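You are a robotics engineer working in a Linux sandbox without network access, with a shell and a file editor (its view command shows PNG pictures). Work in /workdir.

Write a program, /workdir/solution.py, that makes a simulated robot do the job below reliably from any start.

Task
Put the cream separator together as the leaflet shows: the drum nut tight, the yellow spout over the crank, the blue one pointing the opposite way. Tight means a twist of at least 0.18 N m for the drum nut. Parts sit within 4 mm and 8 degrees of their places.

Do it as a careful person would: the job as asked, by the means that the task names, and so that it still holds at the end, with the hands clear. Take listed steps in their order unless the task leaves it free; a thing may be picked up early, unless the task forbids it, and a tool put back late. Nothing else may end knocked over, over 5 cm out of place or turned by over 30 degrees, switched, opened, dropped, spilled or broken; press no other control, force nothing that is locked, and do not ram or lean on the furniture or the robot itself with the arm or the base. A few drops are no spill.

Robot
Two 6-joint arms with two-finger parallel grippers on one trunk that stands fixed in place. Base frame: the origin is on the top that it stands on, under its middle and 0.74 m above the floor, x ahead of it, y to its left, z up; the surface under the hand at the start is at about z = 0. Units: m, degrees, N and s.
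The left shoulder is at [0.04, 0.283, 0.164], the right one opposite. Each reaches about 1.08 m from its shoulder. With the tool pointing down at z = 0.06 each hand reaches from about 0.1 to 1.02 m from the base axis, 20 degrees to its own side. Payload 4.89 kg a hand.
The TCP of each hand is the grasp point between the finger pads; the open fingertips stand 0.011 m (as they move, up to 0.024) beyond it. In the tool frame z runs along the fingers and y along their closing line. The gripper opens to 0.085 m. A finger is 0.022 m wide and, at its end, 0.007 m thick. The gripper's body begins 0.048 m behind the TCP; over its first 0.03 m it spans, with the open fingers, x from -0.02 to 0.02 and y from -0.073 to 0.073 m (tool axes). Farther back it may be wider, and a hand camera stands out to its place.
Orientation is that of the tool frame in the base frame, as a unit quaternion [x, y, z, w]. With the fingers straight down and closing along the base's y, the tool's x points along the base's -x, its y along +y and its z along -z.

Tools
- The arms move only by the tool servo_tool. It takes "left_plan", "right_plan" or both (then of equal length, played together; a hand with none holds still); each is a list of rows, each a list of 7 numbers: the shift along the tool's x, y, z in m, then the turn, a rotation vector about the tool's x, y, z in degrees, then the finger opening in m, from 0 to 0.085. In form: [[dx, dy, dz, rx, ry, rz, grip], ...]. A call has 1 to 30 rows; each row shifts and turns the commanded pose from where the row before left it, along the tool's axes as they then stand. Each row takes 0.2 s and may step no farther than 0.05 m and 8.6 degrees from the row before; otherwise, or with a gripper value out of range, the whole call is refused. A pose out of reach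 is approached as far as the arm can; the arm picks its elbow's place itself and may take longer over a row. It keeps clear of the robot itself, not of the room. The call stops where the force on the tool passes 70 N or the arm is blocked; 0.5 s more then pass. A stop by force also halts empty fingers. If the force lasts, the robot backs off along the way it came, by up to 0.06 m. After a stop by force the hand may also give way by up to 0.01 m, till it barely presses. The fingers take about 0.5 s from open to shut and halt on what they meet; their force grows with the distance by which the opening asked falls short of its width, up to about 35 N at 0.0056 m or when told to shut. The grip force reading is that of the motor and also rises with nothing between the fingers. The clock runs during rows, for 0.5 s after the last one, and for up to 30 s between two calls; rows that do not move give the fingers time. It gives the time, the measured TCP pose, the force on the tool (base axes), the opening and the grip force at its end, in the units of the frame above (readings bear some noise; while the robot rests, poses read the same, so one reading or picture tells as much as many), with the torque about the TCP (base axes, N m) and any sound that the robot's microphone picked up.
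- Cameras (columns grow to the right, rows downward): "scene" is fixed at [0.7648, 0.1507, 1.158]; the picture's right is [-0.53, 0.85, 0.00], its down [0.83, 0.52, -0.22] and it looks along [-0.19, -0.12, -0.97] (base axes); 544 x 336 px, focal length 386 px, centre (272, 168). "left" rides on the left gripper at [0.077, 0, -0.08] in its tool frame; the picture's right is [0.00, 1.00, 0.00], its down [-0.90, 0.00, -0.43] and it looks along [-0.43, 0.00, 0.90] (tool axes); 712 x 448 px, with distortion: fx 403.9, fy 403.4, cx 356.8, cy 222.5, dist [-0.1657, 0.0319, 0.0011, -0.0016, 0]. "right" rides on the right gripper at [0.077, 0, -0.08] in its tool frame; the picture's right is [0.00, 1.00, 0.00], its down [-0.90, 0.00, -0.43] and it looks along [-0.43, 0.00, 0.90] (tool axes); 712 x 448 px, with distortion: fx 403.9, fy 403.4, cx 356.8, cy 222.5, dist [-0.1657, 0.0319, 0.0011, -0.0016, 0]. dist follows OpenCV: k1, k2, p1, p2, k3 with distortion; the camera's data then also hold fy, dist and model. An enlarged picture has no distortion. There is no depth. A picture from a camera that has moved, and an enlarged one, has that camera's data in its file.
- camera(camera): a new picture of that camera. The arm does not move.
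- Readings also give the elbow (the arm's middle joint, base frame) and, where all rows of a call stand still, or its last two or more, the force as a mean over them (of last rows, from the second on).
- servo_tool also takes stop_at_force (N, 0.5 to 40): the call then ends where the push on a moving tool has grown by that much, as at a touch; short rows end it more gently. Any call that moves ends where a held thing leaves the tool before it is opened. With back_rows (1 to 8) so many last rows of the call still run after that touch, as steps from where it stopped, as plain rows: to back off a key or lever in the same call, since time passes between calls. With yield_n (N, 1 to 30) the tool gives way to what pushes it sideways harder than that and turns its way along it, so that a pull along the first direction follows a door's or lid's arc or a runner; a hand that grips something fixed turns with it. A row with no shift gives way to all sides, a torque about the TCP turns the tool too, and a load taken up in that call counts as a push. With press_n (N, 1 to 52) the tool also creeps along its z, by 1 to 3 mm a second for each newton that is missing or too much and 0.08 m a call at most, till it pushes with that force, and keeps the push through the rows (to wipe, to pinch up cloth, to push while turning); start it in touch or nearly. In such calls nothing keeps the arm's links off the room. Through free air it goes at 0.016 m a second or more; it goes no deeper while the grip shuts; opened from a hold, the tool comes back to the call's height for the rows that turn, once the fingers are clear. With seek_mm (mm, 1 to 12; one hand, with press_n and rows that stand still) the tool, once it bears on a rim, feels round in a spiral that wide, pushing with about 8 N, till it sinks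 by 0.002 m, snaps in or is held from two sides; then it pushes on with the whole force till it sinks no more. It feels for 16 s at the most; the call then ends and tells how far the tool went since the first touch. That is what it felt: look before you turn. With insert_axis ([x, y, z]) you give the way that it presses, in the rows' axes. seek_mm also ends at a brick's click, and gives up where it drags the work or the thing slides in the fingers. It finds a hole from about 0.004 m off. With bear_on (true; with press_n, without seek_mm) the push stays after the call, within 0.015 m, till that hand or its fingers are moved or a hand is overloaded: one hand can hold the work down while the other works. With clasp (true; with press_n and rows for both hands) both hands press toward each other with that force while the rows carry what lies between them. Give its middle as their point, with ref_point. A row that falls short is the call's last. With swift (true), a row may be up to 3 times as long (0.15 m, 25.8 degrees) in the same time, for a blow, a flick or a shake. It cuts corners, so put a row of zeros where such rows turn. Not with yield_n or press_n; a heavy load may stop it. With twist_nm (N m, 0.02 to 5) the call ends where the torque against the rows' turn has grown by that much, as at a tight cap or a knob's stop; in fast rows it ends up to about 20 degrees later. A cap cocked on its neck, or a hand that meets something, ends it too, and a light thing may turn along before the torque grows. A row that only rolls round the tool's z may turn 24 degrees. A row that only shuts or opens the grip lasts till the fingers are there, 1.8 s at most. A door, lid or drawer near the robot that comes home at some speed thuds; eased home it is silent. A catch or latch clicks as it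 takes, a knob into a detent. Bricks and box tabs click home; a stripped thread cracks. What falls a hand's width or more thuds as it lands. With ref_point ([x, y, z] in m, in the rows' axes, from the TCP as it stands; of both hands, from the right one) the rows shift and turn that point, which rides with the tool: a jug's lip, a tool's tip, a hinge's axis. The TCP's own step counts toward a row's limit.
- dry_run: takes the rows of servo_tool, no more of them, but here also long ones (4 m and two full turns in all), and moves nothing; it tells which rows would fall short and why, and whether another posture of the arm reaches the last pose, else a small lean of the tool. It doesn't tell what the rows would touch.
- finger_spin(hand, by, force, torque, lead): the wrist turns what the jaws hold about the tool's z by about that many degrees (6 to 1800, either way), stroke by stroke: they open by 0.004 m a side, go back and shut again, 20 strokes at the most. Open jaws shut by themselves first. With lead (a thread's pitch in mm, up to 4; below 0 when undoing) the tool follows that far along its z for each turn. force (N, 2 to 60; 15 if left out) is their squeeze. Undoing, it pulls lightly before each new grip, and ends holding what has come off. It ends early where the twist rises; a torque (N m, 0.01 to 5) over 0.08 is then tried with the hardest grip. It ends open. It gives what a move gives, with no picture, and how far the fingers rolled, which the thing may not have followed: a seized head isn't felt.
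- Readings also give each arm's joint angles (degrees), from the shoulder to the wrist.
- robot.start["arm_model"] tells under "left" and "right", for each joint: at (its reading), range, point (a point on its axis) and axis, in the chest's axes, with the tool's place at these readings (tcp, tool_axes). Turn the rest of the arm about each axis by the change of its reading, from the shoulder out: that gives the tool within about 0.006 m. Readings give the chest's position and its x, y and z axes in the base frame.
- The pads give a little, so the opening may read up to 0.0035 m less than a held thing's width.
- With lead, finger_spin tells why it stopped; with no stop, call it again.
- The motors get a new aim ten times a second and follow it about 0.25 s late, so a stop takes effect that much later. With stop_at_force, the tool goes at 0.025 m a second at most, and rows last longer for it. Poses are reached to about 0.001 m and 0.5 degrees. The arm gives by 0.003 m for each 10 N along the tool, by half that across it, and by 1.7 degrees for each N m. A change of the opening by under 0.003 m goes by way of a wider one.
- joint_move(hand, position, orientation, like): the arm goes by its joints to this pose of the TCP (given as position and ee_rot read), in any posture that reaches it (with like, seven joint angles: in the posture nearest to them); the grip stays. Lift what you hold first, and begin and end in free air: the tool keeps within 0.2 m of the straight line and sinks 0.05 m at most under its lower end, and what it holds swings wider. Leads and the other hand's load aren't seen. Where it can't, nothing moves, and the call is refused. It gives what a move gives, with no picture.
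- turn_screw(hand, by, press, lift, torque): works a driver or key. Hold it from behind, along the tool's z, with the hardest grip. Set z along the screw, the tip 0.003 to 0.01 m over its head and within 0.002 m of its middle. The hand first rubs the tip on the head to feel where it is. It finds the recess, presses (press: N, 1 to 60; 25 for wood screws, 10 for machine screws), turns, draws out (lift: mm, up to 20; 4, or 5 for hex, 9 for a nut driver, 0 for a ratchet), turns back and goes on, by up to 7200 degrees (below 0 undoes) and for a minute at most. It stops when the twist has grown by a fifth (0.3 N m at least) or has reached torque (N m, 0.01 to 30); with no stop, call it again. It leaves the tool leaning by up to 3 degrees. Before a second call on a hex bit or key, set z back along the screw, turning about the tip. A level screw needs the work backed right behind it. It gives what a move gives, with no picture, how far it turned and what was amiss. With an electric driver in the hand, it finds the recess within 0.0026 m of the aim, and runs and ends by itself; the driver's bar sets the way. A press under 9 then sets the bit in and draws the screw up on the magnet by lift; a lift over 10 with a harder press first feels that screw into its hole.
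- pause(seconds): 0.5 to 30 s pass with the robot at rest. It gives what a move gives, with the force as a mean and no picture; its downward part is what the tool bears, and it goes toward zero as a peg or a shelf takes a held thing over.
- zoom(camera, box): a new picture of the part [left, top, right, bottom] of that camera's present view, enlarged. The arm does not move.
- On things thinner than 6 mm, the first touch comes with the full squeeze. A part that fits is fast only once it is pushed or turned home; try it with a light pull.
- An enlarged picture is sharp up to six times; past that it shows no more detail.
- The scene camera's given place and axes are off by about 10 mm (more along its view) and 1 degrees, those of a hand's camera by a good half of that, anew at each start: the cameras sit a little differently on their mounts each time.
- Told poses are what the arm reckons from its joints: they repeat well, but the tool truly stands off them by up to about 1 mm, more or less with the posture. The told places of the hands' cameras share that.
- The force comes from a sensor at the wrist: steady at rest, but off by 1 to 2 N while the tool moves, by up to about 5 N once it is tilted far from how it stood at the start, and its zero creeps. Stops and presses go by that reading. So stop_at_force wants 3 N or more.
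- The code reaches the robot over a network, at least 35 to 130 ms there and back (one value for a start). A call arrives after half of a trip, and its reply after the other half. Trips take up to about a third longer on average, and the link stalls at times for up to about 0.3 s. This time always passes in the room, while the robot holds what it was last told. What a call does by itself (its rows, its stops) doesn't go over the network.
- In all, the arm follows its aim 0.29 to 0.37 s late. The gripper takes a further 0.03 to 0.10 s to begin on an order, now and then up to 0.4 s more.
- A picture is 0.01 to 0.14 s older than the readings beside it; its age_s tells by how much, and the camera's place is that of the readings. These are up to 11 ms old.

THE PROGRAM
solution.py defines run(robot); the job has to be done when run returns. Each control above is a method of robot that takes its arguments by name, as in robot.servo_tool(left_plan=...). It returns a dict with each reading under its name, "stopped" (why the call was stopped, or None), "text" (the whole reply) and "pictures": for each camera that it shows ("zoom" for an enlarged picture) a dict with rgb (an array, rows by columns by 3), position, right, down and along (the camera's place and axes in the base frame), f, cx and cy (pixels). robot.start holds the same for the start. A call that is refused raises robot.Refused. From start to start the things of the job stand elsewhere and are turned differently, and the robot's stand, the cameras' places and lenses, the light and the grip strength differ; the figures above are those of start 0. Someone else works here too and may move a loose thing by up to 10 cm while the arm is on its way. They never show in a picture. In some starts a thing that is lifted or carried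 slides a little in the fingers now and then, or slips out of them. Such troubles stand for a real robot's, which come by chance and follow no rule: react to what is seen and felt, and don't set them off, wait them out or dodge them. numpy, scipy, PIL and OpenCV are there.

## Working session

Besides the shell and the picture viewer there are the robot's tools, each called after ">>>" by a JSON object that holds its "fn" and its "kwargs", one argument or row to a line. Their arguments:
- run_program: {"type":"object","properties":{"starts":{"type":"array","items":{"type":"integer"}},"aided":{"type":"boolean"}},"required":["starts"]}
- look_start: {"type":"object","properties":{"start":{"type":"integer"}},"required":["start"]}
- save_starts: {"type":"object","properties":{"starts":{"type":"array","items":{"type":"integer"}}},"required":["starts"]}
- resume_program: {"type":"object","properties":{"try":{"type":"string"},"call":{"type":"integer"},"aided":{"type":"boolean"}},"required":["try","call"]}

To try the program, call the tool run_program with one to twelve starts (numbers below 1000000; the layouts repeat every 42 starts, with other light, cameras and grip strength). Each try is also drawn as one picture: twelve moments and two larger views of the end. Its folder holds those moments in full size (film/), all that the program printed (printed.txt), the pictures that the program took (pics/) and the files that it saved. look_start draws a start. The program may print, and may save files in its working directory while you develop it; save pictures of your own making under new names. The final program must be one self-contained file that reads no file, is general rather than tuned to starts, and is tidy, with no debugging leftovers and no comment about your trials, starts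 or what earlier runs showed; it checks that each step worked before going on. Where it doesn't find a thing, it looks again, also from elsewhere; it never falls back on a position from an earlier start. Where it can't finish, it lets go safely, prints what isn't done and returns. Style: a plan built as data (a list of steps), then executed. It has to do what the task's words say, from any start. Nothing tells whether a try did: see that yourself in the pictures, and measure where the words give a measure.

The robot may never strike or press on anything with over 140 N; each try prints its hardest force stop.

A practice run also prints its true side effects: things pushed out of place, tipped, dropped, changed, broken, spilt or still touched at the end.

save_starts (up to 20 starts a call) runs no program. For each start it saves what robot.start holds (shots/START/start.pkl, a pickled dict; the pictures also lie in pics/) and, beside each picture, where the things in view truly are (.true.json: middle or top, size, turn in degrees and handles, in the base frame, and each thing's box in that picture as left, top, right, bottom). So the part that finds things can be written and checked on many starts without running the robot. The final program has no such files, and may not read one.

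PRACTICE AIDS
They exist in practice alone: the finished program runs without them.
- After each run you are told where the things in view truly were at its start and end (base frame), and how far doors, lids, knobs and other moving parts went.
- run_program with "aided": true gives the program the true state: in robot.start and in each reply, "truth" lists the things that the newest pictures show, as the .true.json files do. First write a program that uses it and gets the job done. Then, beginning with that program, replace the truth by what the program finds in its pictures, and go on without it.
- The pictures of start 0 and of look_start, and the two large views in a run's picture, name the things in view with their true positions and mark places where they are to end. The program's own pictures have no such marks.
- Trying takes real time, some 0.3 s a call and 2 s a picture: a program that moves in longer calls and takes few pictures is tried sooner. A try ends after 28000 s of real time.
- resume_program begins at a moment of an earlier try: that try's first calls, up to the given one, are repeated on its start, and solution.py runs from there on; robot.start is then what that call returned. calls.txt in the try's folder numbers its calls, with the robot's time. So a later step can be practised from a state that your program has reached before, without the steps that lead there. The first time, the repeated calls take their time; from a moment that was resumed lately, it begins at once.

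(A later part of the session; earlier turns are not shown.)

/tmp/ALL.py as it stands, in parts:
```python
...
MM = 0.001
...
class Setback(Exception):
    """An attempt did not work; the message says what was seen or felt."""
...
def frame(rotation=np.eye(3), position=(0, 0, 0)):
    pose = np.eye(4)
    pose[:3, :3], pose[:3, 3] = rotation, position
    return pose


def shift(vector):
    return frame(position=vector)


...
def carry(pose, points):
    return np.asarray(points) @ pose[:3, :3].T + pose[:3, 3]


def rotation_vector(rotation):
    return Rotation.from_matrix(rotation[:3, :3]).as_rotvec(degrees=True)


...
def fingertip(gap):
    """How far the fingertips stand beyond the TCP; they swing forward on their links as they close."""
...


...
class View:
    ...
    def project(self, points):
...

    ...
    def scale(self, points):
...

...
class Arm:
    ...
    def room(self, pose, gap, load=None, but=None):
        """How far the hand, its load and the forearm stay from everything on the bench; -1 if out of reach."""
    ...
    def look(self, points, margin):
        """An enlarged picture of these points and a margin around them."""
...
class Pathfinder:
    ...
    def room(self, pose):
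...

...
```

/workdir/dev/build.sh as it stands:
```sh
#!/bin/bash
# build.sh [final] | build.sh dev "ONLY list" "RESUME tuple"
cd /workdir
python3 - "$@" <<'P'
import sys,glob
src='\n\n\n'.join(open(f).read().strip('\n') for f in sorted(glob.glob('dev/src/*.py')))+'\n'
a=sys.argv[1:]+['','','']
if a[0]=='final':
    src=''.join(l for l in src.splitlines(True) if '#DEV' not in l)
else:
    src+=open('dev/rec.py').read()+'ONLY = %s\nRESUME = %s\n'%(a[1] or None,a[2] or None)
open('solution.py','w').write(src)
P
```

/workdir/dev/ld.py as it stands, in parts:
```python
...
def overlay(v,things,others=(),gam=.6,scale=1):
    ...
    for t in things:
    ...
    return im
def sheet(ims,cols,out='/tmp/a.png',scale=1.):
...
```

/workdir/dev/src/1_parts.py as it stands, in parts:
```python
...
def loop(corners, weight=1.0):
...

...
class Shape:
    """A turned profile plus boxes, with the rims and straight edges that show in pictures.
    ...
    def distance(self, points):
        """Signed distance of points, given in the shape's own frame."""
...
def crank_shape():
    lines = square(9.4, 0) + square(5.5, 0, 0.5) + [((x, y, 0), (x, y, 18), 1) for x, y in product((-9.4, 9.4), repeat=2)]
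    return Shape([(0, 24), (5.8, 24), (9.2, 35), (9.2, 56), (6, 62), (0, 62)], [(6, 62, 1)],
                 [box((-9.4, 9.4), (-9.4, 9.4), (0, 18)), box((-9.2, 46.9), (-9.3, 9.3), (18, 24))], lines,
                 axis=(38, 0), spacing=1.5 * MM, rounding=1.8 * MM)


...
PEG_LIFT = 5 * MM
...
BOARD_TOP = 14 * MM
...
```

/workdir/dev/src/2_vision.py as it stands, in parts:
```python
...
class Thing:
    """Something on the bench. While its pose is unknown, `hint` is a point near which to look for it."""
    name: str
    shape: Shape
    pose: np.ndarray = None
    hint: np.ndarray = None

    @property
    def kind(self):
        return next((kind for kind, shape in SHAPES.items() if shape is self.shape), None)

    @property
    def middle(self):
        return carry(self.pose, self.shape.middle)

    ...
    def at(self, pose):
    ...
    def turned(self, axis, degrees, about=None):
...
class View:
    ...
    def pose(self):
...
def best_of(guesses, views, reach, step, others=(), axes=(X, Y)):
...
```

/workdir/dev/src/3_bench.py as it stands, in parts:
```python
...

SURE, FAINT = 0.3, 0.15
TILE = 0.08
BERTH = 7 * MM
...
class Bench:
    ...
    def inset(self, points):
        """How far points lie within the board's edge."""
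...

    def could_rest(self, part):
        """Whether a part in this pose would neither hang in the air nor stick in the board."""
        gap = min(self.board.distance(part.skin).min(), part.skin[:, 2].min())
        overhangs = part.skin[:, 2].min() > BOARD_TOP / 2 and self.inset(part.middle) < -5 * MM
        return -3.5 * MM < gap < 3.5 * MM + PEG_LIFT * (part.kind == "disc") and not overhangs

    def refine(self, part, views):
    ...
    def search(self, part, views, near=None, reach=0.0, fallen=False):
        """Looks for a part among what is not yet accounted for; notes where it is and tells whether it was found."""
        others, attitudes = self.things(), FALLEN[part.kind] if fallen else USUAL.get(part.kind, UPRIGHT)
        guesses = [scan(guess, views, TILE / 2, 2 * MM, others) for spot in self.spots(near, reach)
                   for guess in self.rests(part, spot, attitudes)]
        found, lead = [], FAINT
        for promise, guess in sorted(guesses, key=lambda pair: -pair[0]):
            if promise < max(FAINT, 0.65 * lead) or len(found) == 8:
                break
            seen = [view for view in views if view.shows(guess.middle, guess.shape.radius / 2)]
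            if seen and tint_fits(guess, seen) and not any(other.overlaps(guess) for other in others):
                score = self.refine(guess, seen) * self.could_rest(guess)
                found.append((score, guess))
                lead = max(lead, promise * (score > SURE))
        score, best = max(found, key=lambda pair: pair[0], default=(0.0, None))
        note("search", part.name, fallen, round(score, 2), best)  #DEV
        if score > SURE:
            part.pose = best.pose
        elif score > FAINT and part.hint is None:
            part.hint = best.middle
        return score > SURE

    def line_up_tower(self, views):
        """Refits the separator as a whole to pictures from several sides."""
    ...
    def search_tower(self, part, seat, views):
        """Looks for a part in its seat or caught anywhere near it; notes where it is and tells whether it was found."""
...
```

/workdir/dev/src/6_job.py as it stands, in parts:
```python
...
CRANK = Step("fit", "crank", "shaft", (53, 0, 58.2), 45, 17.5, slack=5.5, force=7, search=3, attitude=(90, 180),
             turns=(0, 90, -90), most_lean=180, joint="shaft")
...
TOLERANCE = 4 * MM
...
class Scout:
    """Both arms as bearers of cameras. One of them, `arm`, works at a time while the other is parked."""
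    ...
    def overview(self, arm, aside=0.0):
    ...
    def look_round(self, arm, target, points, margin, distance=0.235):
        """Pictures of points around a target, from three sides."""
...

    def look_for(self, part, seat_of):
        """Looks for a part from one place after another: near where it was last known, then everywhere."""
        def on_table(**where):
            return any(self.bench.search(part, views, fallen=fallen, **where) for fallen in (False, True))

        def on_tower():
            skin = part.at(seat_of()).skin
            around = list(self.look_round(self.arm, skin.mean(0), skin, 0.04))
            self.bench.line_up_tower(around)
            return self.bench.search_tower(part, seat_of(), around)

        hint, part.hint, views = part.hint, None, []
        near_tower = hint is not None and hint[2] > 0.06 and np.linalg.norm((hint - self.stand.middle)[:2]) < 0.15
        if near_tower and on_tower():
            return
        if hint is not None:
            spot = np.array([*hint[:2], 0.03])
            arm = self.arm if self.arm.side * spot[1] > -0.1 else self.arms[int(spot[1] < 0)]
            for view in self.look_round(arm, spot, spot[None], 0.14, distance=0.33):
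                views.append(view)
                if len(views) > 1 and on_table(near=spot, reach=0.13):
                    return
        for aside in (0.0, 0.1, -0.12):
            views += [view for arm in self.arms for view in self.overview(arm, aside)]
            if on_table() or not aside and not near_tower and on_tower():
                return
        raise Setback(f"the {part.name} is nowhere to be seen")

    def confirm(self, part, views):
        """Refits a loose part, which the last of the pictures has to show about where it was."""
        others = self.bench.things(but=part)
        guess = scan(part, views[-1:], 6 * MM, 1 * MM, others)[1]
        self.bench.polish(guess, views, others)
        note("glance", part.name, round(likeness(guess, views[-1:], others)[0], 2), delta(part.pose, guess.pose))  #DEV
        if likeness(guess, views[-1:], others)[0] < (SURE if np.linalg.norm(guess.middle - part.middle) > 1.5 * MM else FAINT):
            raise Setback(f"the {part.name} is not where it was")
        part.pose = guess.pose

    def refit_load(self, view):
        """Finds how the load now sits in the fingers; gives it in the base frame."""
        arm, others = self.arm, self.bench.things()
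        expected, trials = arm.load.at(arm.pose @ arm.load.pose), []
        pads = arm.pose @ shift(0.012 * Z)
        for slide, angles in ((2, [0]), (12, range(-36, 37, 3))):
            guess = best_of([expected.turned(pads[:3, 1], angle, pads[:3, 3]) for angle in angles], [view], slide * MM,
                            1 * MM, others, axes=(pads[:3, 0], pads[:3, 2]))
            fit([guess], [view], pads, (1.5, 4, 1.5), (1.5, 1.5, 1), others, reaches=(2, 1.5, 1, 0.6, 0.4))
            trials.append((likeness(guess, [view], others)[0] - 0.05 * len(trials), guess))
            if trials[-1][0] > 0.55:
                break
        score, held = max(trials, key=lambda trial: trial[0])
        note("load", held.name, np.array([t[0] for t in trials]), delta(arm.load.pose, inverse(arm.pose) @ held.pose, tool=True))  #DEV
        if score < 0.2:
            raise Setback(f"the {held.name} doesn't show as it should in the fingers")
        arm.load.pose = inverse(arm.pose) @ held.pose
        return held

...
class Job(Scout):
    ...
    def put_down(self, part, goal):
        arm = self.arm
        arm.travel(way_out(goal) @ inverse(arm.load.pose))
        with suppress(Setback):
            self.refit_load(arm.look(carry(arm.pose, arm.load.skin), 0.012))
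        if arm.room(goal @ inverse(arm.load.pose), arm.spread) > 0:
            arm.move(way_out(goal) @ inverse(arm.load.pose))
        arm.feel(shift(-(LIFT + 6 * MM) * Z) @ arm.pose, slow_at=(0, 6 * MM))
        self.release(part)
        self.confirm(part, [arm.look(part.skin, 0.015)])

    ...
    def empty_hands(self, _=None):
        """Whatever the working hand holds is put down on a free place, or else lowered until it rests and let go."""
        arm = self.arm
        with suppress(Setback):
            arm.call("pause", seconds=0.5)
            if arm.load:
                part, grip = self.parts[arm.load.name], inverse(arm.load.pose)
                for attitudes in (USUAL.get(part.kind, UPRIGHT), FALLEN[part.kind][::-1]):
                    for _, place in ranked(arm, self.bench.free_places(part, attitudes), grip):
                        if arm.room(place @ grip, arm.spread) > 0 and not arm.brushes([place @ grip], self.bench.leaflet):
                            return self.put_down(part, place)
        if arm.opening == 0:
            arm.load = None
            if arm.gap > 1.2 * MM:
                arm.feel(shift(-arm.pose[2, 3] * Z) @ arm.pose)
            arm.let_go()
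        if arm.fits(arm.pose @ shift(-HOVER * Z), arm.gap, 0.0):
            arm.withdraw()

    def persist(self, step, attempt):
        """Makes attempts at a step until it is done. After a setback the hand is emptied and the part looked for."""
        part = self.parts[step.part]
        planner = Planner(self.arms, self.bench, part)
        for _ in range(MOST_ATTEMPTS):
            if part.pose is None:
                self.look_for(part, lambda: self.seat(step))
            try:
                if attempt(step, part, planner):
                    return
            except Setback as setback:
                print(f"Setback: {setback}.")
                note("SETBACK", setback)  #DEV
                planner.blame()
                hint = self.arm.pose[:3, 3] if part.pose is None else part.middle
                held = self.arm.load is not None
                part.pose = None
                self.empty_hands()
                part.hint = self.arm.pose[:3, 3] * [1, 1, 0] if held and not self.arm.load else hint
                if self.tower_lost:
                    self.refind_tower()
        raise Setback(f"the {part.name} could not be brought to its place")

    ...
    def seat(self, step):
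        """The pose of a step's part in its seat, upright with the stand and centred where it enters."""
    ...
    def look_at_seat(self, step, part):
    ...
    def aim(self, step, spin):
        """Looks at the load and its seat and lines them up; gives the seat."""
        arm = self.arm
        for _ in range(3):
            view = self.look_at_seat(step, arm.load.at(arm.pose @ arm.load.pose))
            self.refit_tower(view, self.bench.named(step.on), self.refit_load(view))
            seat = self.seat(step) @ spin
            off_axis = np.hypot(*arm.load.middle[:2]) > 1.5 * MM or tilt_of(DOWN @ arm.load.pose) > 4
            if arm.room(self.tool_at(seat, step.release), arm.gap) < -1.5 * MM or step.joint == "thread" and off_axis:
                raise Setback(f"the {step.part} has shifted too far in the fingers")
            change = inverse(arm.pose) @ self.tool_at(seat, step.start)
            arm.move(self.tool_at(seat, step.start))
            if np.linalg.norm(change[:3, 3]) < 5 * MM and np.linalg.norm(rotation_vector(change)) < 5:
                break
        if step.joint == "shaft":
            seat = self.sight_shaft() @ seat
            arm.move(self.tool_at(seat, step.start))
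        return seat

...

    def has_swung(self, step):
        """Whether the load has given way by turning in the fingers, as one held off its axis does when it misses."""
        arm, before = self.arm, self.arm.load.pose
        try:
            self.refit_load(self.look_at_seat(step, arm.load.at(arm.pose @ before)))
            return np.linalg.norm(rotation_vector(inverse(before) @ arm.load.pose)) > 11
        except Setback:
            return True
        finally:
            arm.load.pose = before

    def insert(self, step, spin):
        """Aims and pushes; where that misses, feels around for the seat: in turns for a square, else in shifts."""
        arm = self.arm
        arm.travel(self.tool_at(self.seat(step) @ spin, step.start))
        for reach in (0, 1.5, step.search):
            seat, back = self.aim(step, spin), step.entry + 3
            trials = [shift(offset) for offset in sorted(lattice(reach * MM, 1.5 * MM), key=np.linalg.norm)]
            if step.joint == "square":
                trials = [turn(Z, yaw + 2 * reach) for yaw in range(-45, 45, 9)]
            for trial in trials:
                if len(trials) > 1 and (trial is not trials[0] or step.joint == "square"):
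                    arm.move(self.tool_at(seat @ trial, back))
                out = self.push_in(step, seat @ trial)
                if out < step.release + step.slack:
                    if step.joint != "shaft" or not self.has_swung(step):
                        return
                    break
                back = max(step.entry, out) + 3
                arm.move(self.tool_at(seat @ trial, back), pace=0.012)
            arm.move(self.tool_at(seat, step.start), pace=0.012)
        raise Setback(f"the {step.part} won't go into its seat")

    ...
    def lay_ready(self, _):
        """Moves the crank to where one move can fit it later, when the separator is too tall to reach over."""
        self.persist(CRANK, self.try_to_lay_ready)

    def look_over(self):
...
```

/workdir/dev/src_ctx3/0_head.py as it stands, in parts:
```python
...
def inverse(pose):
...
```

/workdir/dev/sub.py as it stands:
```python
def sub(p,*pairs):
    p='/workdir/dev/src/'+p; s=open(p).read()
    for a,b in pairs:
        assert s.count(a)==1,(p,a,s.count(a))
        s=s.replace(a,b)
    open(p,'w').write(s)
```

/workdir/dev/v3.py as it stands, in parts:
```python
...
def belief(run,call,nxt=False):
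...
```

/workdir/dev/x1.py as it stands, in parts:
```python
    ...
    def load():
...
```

View /tmp/a.png

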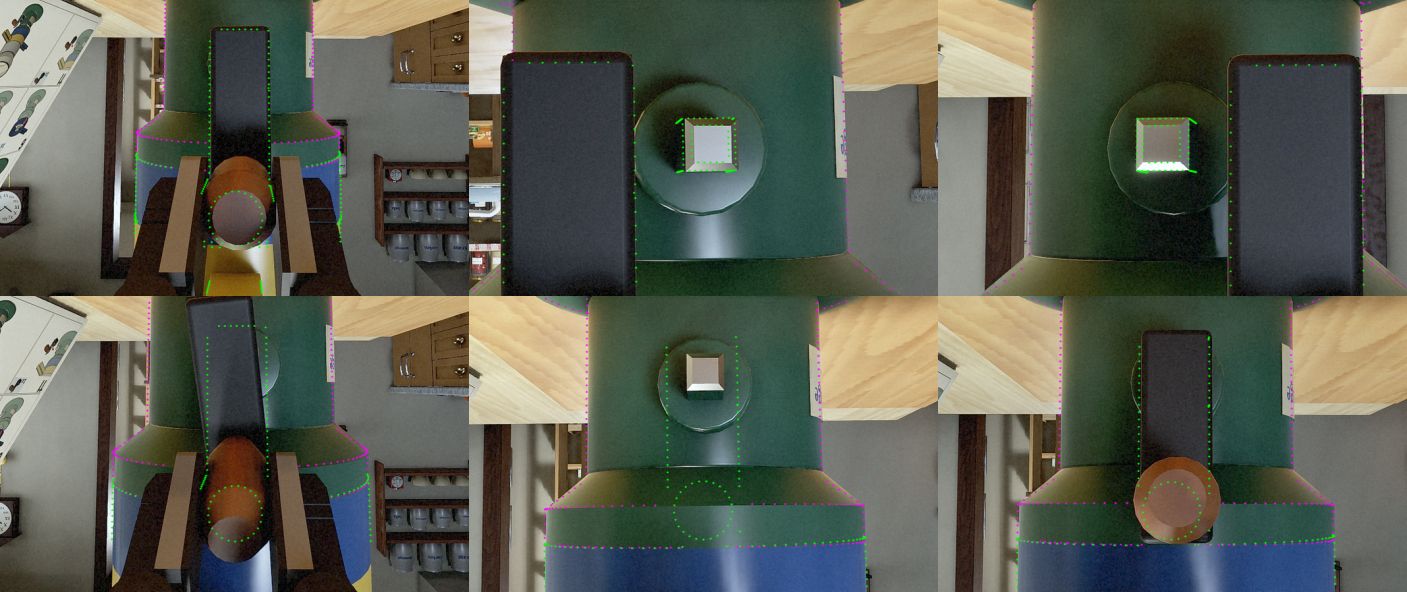

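```bash
cd /workdir; cat > dev/c3.py <<'P'
exec(open('/workdir/dev/v3.py').read().split("if __name__")[0])
ims=[]
for a in sys.argv[1:]:
    a=a.split(':'); v,th=belief(a[0],int(a[1]),len(a)>2); c=[t for t in th if t.name=='crank'][-1]
    p=v.project(carry(c.pose,[[0,0,.018]]))[0]; s=v.scale(carry(c.pose,[[0,0,.018]]))[0]*.016; k=230/s
    o=overlay(v,[c],gam=.45,scale=k); x,y=(p*k).astype(int); o=cv2.copyMakeBorder(o,300,300,300,300,0); ims.append(o[y+70:y+530,x+70:x+530])
sheet(ims,3)
P
python3 dev/c3.py 022_start12:417:n 022_start12:422 022_start12:523 022_start5:355:n 022_start10:262:n 022_start11:274:n
```

```text
(no output)
```

View /tmp/a.png

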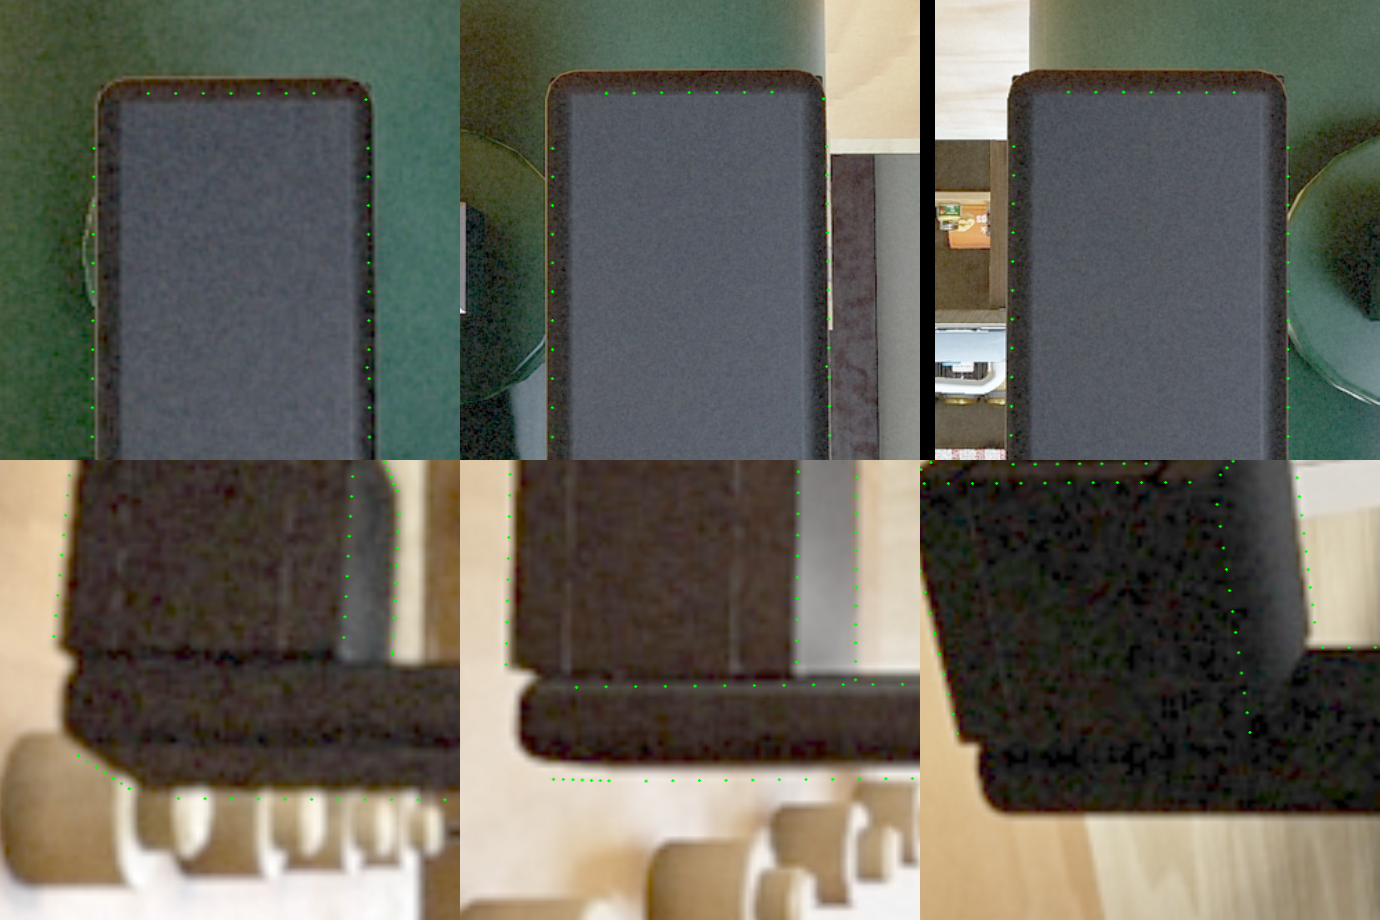

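```bash
cd /workdir; cat > dev/sl.py <<'P'
# slips: grip and pose at each loss of a load
exec(open('/workdir/dev/ld.py').read())
for run in sys.argv[1:]:
    L=pickle.load(open(f'/workdir/runs/{run}/log.pkl','rb')); S=pickle.load(open(f'/workdir/runs/{run}/states.pkl','rb'))
    for line in open(f'/workdir/runs/{run}/notes.txt'):
        if 'gripped' in line:
            g=int(line.split()[0]); name=' '.join(line.split()[3:-1]); k=max(i for i in S if isinstance(i,int) and i<=g); h=S[k]['arm']
            P=lambda i: frame(Rotation.from_quat(L[i][2][h+'_ee_rot']).as_matrix(),L[i][2][h+'_position'])
            part=next((p for n,_,p in S[k]['loose']+S[k]['tower'] if n==name),None)
            if name=='crank':
                T=inverse(P(g))@part; c=carry(T,[[.038,0,.0445]])[0]; ax=T[:3,2]
                o='%s %d crank bite %.1f x %.1f axis %s F%.0f'%(run,g,(fingertip(.018)-c[2])*1000,c[0]*1000,ax.round(1),L[g][2][h+'_grasp_force'])
        if 'left the fingers' in line:
            i=int(line.split()[0]); print('   LOST',name,'call',i,'grip at',P(g)[:3,3].round(3),'before',P(i-1)[:3,3].round(3),'lost at',P(i)[:3,3].round(3),'turned %.0f'%np.linalg.norm(rotation_vector(inverse(P(g))@P(i))),'gaps',[round(L[j][2][h+'_finger_gap']*1000,1) for j in range(g,i+1) if h+'_finger_gap' in L[j][2]],'t %.1f'%(L[i][2]['time_s']-L[g][2]['time_s']))
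        if 'gripped crank' in line: print(o)
P
python3 dev/sl.py 016_start6 018_start7 018_start14 022_start5 022_start10 022_start11 022_start12
```

```text
   LOST hood call 143 grip at [0.37 0.12 0.04] before [0.37 0.12 0.04] lost at [0.37 0.12 0.08] turned 0 gaps [56.7, 26.0] t 2.1
016_start6 241 crank bite 0.0 x -0.3 axis [-0.9 -0.  -0.5] F23
016_start6 315 crank bite 2.6 x -2.6 axis [ 0.3 -0.  -1. ] F23
   LOST crank call 316 grip at [0.56 0.3  0.06] before [0.56 0.3  0.06] lost at [0.56 0.3  0.1 ] turned 0 gaps [18.3, 0.0] t 2.1
016_start6 330 crank bite 9.6 x 0.4 axis [ 0.4 -0.  -0.9] F23
018_start7 206 crank bite 7.3 x -0.1 axis [-1.  -0.  -0.2] F26
018_start7 222 crank bite 0.3 x -0.7 axis [ 0.6  0.  -0.8] F25
018_start7 308 crank bite 6.4 x 0.1 axis [ 0.2 -0.  -1. ] F26
018_start14 191 crank bite 7.1 x 0.3 axis [-1.  0.  0.] F28
018_start14 207 crank bite 2.3 x -0.0 axis [ 0.8 -0.  -0.6] F28
018_start14 284 crank bite 6.1 x -0.1 axis [ 0.2  0.  -1. ] F28
018_start14 299 crank bite 7.1 x 0.3 axis [ 0.5  0.  -0.9] F28
   LOST drum base call 47 grip at [0.56 0.5  0.06] before [0.56 0.5  0.06] lost at [0.56 0.5  0.1 ] turned 0 gaps [14.1, 0.0] t 2.1
022_start5 221 crank bite 7.2 x 0.6 axis [-1.  -0.  -0.2] F44
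   LOST bowl call 282 grip at [0.32 0.44 0.08] before [0.32 0.44 0.12] lost at [0.48 0.25 0.33] turned 46 gaps [4.0, 4.0, 0.0] t 5.7
022_start5 321 crank bite 5.9 x -0.2 axis [-0.8 -0.  -0.6] F44
   LOST crank call 323 grip at [ 0.46 -0.17  0.04] before [ 0.46 -0.17  0.08] lost at [ 0.47 -0.13  0.18] turned 20 gaps [18.5, 18.5, 0.0] t 4.6
022_start5 336 crank bite 6.8 x -0.1 axis [-1. -0. -0.] F44
022_start5 351 crank bite 1.7 x -0.3 axis [-0.8 -0.  -0.6] F44
022_start10 258 crank bite 3.0 x 0.3 axis [-0.9  0.  -0.5] F29
022_start11 174 crank bite 7.3 x -0.0 axis [-1.   0.  -0.2] F23
022_start11 270 crank bite 1.5 x -0.5 axis [-1.  0.  0.] F23
   LOST blue spout call 209 grip at [ 0.48 -0.23  0.06] before [ 0.48 -0.23  0.06] lost at [ 0.48 -0.23  0.1 ] turned 0 gaps [21.9, 0.0] t 2.1
022_start12 238 crank bite 8.5 x 0.9 axis [-1.   0.  -0.2] F29
   LOST crank call 240 grip at [0.7  0.03 0.04] before [0.7  0.03 0.08] lost at [0.69 0.07 0.16] turned 5 gaps [18.3, 18.3, 0.0] t 4.5
022_start12 266 crank bite 1.9 x -0.8 axis [ 0.9 -0.  -0.5] F30
   LOST crank call 268 grip at [0.72 0.07 0.04] before [0.72 0.07 0.08] lost at [0.64 0.17 0.16] turned 131 gaps [18.3, 18.3, 0.0] t 7.5
022_start12 282 crank bite 1.8 x -0.1 axis [0.9 0.  0.5] F30
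022_start12 307 crank bite 7.1 x -0.0 axis [ 1. -0.  0.] F30
022_start12 322 crank bite 2.1 x -0.2 axis [ 0.6 -0.  -0.8] F30
   LOST crank call 324 grip at [0.48 0.21 0.04] before [0.48 0.21 0.08] lost at [0.55 0.24 0.12] turned 103 gaps [18.3, 18.3, 0.0] t 7.6
022_start12 397 crank bite 4.8 x 0.4 axis [ 0.9 -0.  -0.3] F30
022_start12 413 crank bite 8.9 x 0.1 axis [ 0.5  0.  -0.9] F30
022_start12 479 crank bite 3.9 x 0.3 axis [-1.  -0.   0.2] F30
022_start12 500 crank bite 4.0 x -0.1 axis [ 0.9 -0.  -0.3] F30
022_start12 516 crank bite 3.7 x -1.7 axis [ 0.5 -0.  -0.9] F30
```

```bash
cd /workdir; awk '/STEP fit yellow/,/STEP fit chamber/' runs/022_start11/notes.txt | cut -c1-150 | head -8; python3 - <<'P'
exec(open('dev/sub.py').read())
sub('1_parts.py',
('''product((-9.4, 9.4), repeat=2)]
    return Shape([(0, 24), (5.8, 24)''','''product((-9.4, 9.4), repeat=2)]
    lines += loop([(-7.7, 7.8, 24), (45.4, 7.8, 24), (45.4, -7.8, 24), (-7.7, -7.8, 24)], 0.6)
    return Shape([(0, 24), (5.8, 24)'''))
sub('3_bench.py',
('SURE, FAINT = 0.3, 0.15\n','VERY_SURE, SURE, FAINT = 0.38, 0.3, 0.15\n'),
('''        if score > SURE:
            part.pose = best.pose
        elif score > FAINT and part.hint is None:
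            part.hint = best.middle
        return score > SURE
''','''        if score > (VERY_SURE if fallen else SURE):
            part.pose = best.pose
        elif score > FAINT:
            part.hints.append((score, best.middle))
        return part.pose is not None
'''),
('''    def could_rest(self, part):
        """Whether a part in this pose would neither hang in the air nor stick in the board."""
        gap = min(self.board.distance(part.skin).min(), part.skin[:, 2].min())
        overhangs = part.skin[:, 2].min() > BOARD_TOP / 2 and self.inset(part.middle) < -5 * MM
        return -3.5 * MM < gap < 3.5 * MM + PEG_LIFT * (part.kind == "disc") and not overhangs
''','''    def gap_under(self, part):
        return min(self.board.distance(part.skin).min(), part.skin[:, 2].min())

    def could_rest(self, part):
        """Whether a part in this pose would neither hang in the air nor stick in the board."""
        overhangs = part.skin[:, 2].min() > BOARD_TOP / 2 and self.inset(part.middle) < -5 * MM
        return -3.5 * MM < self.gap_under(part) < 3.5 * MM + PEG_LIFT * (part.kind == "disc") and not overhangs
'''))
sub('2_vision.py',
('''While its pose is unknown, `hint` is a point near which to look for it."""''','''While its pose is unknown, `hints` are (promise, point) pairs of where to look."""'''),
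('    hint: np.ndarray = None\n','    hints: list = field(default_factory=list)\n'))
s=open('dev/src/6_job.py').read()
a=s.index('    def look_for(self'); b=s.index('    def confirm(self')
s=s[:a]+'''    def look_for(self, part, seat_of):
        """Looks for a part from one place after another: closely where it may be, then all over the table."""
        def on_table(**where):
            return any(self.bench.search(part, views, fallen=fallen, **where) for fallen in (False, True))

        def on_tower():
            skin = part.at(seat_of()).skin
            around = list(self.look_round(self.arm, skin.mean(0), skin, 0.04))
            self.bench.line_up_tower(around)
            return self.bench.search_tower(part, seat_of(), around)

        def near(point):
            spot, first = np.array([*point[:2], 0.03]), len(views)
            arm = self.arm if self.arm.side * spot[1] > -0.1 else self.arms[int(spot[1] < 0)]
            visited.append(spot)
            for view in self.look_round(arm, spot, spot[None], 0.14, distance=0.33):
                views.append(view)
                if len(views) > first + 1 and on_table(near=spot, reach=0.13):
                    return True
            return False

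        def at_best_hint():
            fresh = [hint for hint in part.hints if all(np.linalg.norm((hint[1] - spot)[:2]) > 0.06 for spot in visited)]
            return bool(fresh) and near(max(fresh, key=lambda hint: hint[0])[1])

        views, visited = [], []
        over_tower = any(point[2] > 0.06 and np.linalg.norm((point - self.stand.middle)[:2]) < 0.13 for _, point in part.hints)
        if over_tower and on_tower() or at_best_hint():
            return
        for aside in (0.0, 0.1, -0.12):
            views += [view for arm in self.arms for view in self.overview(arm, aside)]
            if on_table() or not aside and not over_tower and on_tower() or at_best_hint():
                return
        raise Setback(f"the {part.name} is nowhere to be seen")

'''+s[b:]
a=s.index('    def has_swung(self'); b=s.index('    def insert(self')
s=s[:a]+'''    def shows_on_shaft(self, step, seat):
        """Whether the load is in line with its seat. Held off its axis, it turns in the fingers when it misses."""
        arm, before = self.arm, self.arm.load.pose
        try:
            off = inverse(seat) @ self.refit_load(self.look_at_seat(step, arm.load.at(arm.pose @ before)), SURE).pose
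        except Setback:
            return False
        arm.load.pose = before
        return np.hypot(*off[:2, 3]) < 3.5 * MM and np.linalg.norm(rotation_vector(off)) < 11

'''+s[b:]
open('dev/src/6_job.py','w').write(s)
sub('6_job.py',
('if step.joint != "shaft" or not self.has_swung(step):','if step.joint != "shaft" or self.shows_on_shaft(step, seat @ trial):'),
('    def refit_load(self, view):','    def refit_load(self, view, least=0.2):'),
('        if score < 0.2:\n','        if score < least:\n'),
('''        for slide, angles in ((2, [0]), (12, range(-36, 37, 3))):
            guess = best_of([expected.turned(pads[:3, 1], angle, pads[:3, 3]) for angle in angles], [view], slide * MM,
                            1 * MM, others, axes=(pads[:3, 0], pads[:3, 2]))
''','''        for slide, step, angles in ((2.5, 0.5, [0]), (12, 1, range(-36, 37, 3))):
            guess = best_of([expected.turned(pads[:3, 1], angle, pads[:3, 3]) for angle in angles], [view], slide * MM,
                            step * MM, others, axes=(pads[:3, 0], pads[:3, 2]))
'''),
('arm.gap) < -1.5 * MM or step.joint','arm.gap) < -3 * MM or step.joint'),
('if arm.room(place @ grip, arm.spread) > 0 and not arm.brushes','if arm.room(place @ grip, arm.spread) > -2.5 * MM and not arm.brushes'),
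('''                self.look_for(part, lambda: self.seat(step))
''','''                self.look_for(part, lambda: self.seat(step))
            part.pose = shift(max(0.0, -self.bench.gap_under(part)) * Z) @ part.pose
'''),
('''                hint = self.arm.pose[:3, 3] if part.pose is None else part.middle
                held = self.arm.load is not None
                part.pose = None
                self.empty_hands()
                part.hint = self.arm.pose[:3, 3] * [1, 1, 0] if held and not self.arm.load else hint
''','''                part.hints = [(1.0, self.arm.pose[:3, 3] if part.pose is None else part.middle)]
                part.pose = None
                self.empty_hands()
'''),
('''        self.persist(CRANK, self.try_to_lay_ready)
''','''        with suppress(Setback):
            self.persist(CRANK, self.try_to_lay_ready)
'''))
P
cat > dev/c4.py <<'P'
# refit the load on recorded pictures, show before/after
exec(open('/workdir/dev/v3.py').read().split("if __name__")[0])
def note(*a): N.append(a)
def delta(A,B,tool=False): return 'd%s r%s'%(((B-A)[:3,3]*1000).round(1),rotation_vector(B@inverse(A)).round(1))
class O: pass
ims=[]
for a in sys.argv[1:]:
    N=[]; a=a.split(':'); v,th=belief(a[0],int(a[1])); c=th[-1]; j=O(); j.arm=O(); j.bench=O(); j.bench.things=lambda: th[:-1]
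    j.arm.pose=v.tool; j.arm.load=c.at(inverse(v.tool)@c.pose); v.in_front.append(c)
    try: h=Scout.refit_load(j,v)
    except Setback as e: h=c
    old=belief(a[0],int(a[1]),True)[1][-1]
    print(a,*N[-1][1:],'vs old, in part frame',((inverse(old.pose)@h.pose)[:3,3]*1000).round(1))
    p=v.project(carry(h.pose,[[0,0,.018]]))[0]; s=v.scale(carry(h.pose,[[0,0,.018]]))[0]*.016; k=160/s
    o=overlay(v,[h],gam=.45,scale=k); x,y=(p*k).astype(int); o=cv2.copyMakeBorder(o,300,300,300,300,0); ims.append(o[y+140:y+460,x+140:x+460])
sheet(ims,4)
P
python3 dev/c4.py 022_start12:417 022_start12:429 022_start12:457 022_start12:520 022_start12:531 022_start12:550 022_start5:355 022_start10:262 022_start11:274 021_start1:42 021_start1:53 021_start1:63
```

```text
182 555s ==== STEP fit yellow spout
182 555s move yellow spout True right 0.77 d [ 0.  0. -1.] to [478.1  12.9 146.7] t0.0 y91.9
185 564s glance yellow spout 0.61 d[-0.  -0.4 -0.2] r[-0.3 -0.1 -0.3]
187 568s SETBACK the fingers met something on their way to the yellow spout
193 577s search yellow spout False 0.82 yellow spout [ 507.  -233.2   14.3] t0.2 y89.7
193 577s move yellow spout True right 0.9 d [ 0.17  0.   -0.98] to [478.1  12.9 146.7] t0.0 y91.9
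195 584s glance yellow spout 0.67 d[-0.3  0.   0.2] r[-0.1 -0.   0.1]
198 589s glance yellow spout 0.6 d[-0.2  0.1  0.2] r[0.7 0.6 0.1]
['022_start12', '417'] crank [0.5  0.26] d[ 1.4  0.2 -0.9] r[0.6 0.  0.5] vs old, in part frame [-0.7  0.2  1.5]
['022_start12', '429'] crank [0.5  0.46] d[ 2.3 -0.1 -0.7] r[0.  1.3 0. ] vs old, in part frame [-1.6 -0.1  1.8]
['022_start12', '457'] crank [0.1  0.14] d[-50.2  -0.3 -12.2] r[  0.4 -35.5  -0.7] vs old, in part frame [0. 0. 0.]
['022_start12', '520'] crank [0.52 0.25] d[2.6 0.2 0. ] r[0.1 1.9 0.1] vs old, in part frame [-2.3  0.2  1.3]
['022_start12', '531'] crank [0.54 0.38] d[ 2.3 -0.1 -0.6] r[0.1 1.4 0.1] vs old, in part frame [-1.7 -0.1  1.7]
['022_start12', '550'] crank [0.45 0.27] d[ 2.9 -0.3 -1. ] r[ 0.2  1.8 -0.5] vs old, in part frame [-2.  -0.3  2.3]
['022_start5', '355'] crank [0.61] d[-0.1 -0.2  1.1] r[-0.5  0.2 -0.5] vs old, in part frame [-0.2 -0.9 -0.6]
['022_start10', '262'] crank [0.59] d[0.5 0.2 0.7] r[-0.7 -0.5 -0. ] vs old, in part frame [ 0.2 -0.4 -0.8]
['022_start11', '274'] crank [0.54 0.49] d[ 0.1 -0.3  0.5] r[ 0.5 -0.6  0.2] vs old, in part frame [-0.3 -0.5 -0.1]
['021_start1', '42'] crank [0.48 0.42] d[-0.  -0.1 -0.1] r[0.4 0.1 0.1] vs old, in part frame [-0.   0.1  0.1]
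['021_start1', '53'] crank [0.43 0.39] d[ 0.2 -0.  -0.4] r[-0.1 -0.1  0.1] vs old, in part frame [0.2 0.  0.4]
['021_start1', '63'] crank [0.3  0.31] d[-1.2 -0.1 -2.7] r[-0.1 -2.5  0.2] vs old, in part frame [-1.2  0.1  2.7]
```

View /tmp/a.png

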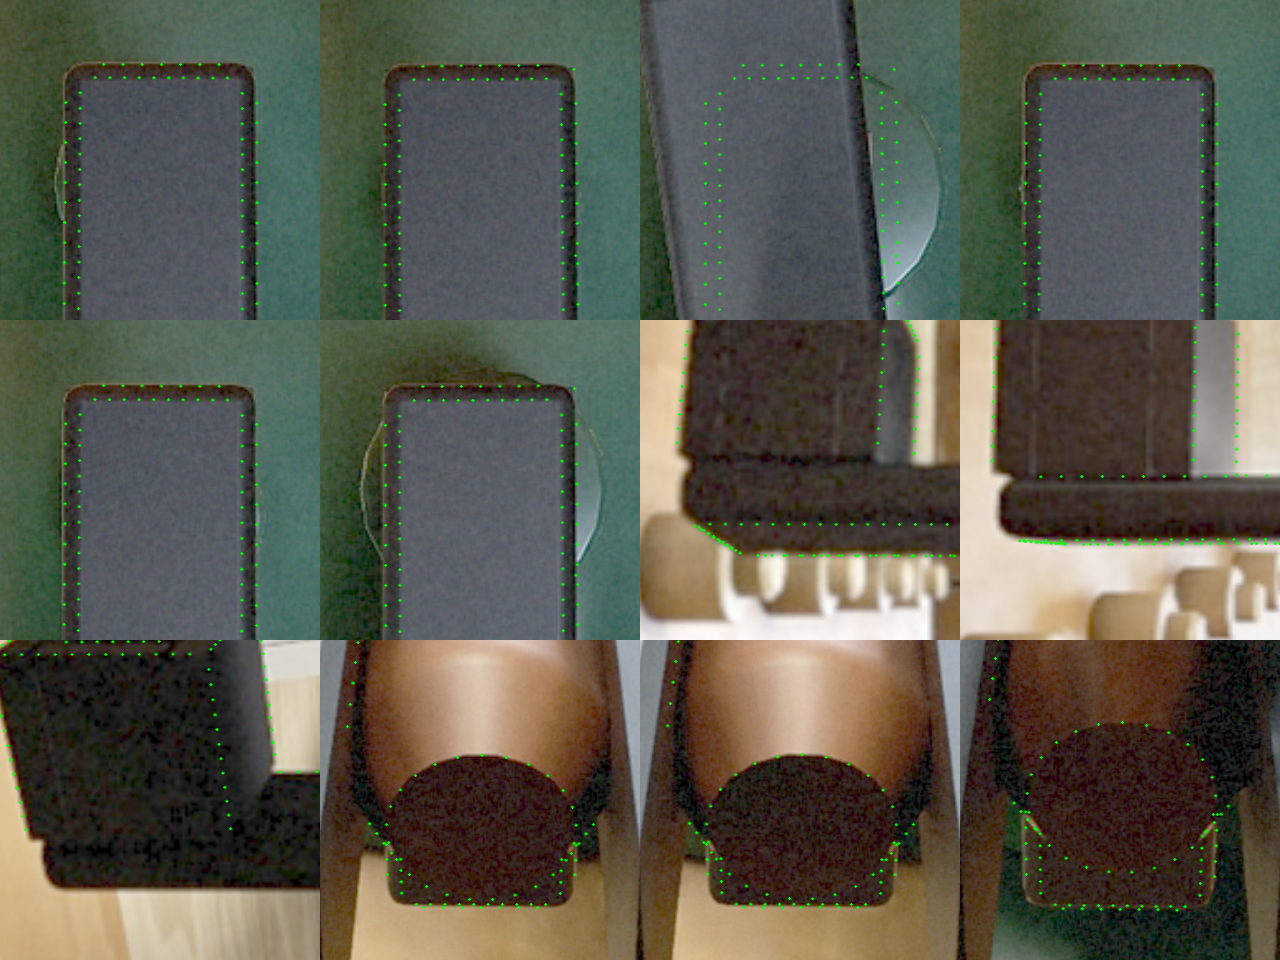

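```bash
cd /workdir; python3 - <<'P'
exec(open('dev/sub.py').read())
sub('1_parts.py',('''    lines += loop([(-7.7, 7.8, 24), (45.4, 7.8, 24), (45.4, -7.8, 24), (-7.7, -7.8, 24)], 0.6)
''','''    lines += [((-7.7, -7.8, 24), (-7.7, 7.8, 24), 1)]
'''))
sub('6_job.py',('    def refit_load(self, view, least=0.2):','    def refit_load(self, view):'),
('        if score < least:\n','        if score < 0.2:\n'),('arm.load.at(arm.pose @ before)), SURE).pose','arm.load.at(arm.pose @ before))).pose'))
P
python3 dev/c4.py 022_start12:417 022_start12:429 022_start12:457 022_start12:520 022_start12:531 022_start12:550 022_start5:355 022_start10:262 022_start11:274 021_start1:42 021_start1:53 021_start1:63; grep -n "hint" dev/src/*.py dev/rec.py | cut -c1-150; grep -B3 -A8 SETBACK runs/022_start5/notes.txt | grep -E "SETBACK|search|move" | cut -c1-130
```

```text
['022_start12', '417'] crank [0.6] d[ 1.4 -0.  -1.3] r[ 0.7 -0.2  0.1] vs old, in part frame [-0.6 -0.   1.8]
['022_start12', '429'] crank [0.63] d[ 2.2 -0.1 -0.7] r[0.1 1.2 0. ] vs old, in part frame [-1.6 -0.1  1.7]
['022_start12', '457'] crank [0.24 0.18] d[ 1.1 -2.5  0.8] r[ 1.8 -2.4 -4.9] vs old, in part frame [-1.4 -2.4 -0.1]
['022_start12', '520'] crank [0.67] d[2.6 0.1 0.3] r[ 0.2  2.  -0. ] vs old, in part frame [-2.3  0.1  1.1]
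['022_start12', '531'] crank [0.69] d[ 2.3 -0.2 -0.5] r[ 0.1  1.5 -0. ] vs old, in part frame [-1.8 -0.2  1.5]
['022_start12', '550'] crank [0.55] d[ 2.9 -0.3 -1. ] r[ 0.2  1.8 -0.7] vs old, in part frame [-2.  -0.3  2.2]
['022_start5', '355'] crank [0.62] d[-0.2 -0.2  1.2] r[-0.5  0.1 -0.5] vs old, in part frame [-0.2 -1.1 -0.6]
['022_start10', '262'] crank [0.63] d[0.4 0.1 1.1] r[-0.8 -0.6 -0. ] vs old, in part frame [ 0.1 -0.8 -0.8]
['022_start11', '274'] crank [0.54 0.49] d[ 0.1 -0.3  0.5] r[ 0.5 -0.6  0.2] vs old, in part frame [-0.3 -0.5 -0.1]
['021_start1', '42'] crank [0.57] d[-0.2 -0.  -0.1] r[ 0.3 -0.   0. ] vs old, in part frame [-0.2  0.   0.1]
['021_start1', '53'] crank [0.54 0.52] d[-0.1  0.1 -0.2] r[-0.1 -0.2 -0.1] vs old, in part frame [-0.1 -0.1  0.2]
['021_start1', '63'] crank [0.38 0.4 ] d[-1.3 -0.  -2.9] r[-0.1 -2.6  0.2] vs old, in part frame [-1.3  0.   2.9]
dev/src/2_vision.py:9:    """Something on the bench. While its pose is unknown, `hints` are (promise, point) pairs of where to look."""
dev/src/2_vision.py:13:    hints: list = field(default_factory=list)
dev/src/3_bench.py:157:            part.hints.append((score, best.middle))
dev/src/6_job.py:199:        def at_best_hint():
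dev/src/6_job.py:200:            fresh = [hint for hint in part.hints if all(np.linalg.norm((hint[1] - spot)[:2]) > 0.06 for spot in visited)]
dev/src/6_job.py:201:            return bool(fresh) and near(max(fresh, key=lambda hint: hint[0])[1])
dev/src/6_job.py:204:        over_tower = any(point[2] > 0.06 and np.linalg.norm((point - self.stand.middle)[:2]) < 0.13 for _, point in part.hints)
dev/src/6_job.py:205:        if over_tower and on_tower() or at_best_hint():
dev/src/6_job.py:209:            if on_table() or not aside and not over_tower and on_tower() or at_best_hint():
dev/src/6_job.py:405:                part.hints = [(1.0, self.arm.pose[:3, 3] if part.pose is None else part.middle)]
 47 119s SETBACK the drum base left the fingers
 54 132s search drum base False 0.6 drum base [563.2 503.9  -0.6] t0.1 y-0.0
 54 132s move drum base True left 0.05 d [ 0.  0. -1.] to [474.9  80.1 113.5] t0.0 y-29.0
282 767s SETBACK the bowl left the fingers
289 779s search bowl False 0.75 bowl [414.8 325.7  14.7] t0.2 y-0.0
289 779s move bowl True left 0.05 d [ 0.  0. -1.] to [474.1  81.5 228.6] t0.0 y-19.1
323 850s SETBACK the crank left the fingers
330 862s search crank False 0.63 crank [ 506.5 -161.1   23.9] t89.7 y-155.2
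330 862s move crank False right 9.86 d [-0. -1.  0.] to [ 487.1 -295.9   24.1] t89.7 y84.8
344 898s move crank True right 5.18 d [-0.   -0.77 -0.64] to [527.   71.6  72.2] t90.0 y-87.6
```

```bash
cd /workdir; python3 - <<'P'
exec(open('dev/sub.py').read())
sub('6_job.py',('    def refit_load(self, view):','    def refit_load(self, view, least=0.2):'),
('        if score < 0.2:\n','        if score < least:\n'),('arm.load.at(arm.pose @ before))).pose','arm.load.at(arm.pose @ before)), SURE).pose'),
('self.shows_on_shaft(step, seat @ trial):','self.shows_on_shaft(step, seat):'),('np.hypot(*off[:2, 3]) < 3.5 * MM and np.linalg.norm(rotation_vector(off)) < 11','np.hypot(*off[:2, 3]) < TOLERANCE and np.linalg.norm(rotation_vector(off)) < 11'))
P
dev/build.sh dev; python3 -m pyflakes solution.py 2>&1 | head; python3 -c "import ast;ast.parse(open('solution.py').read())"
```

```text
python3.13: No module named pyflakes
```

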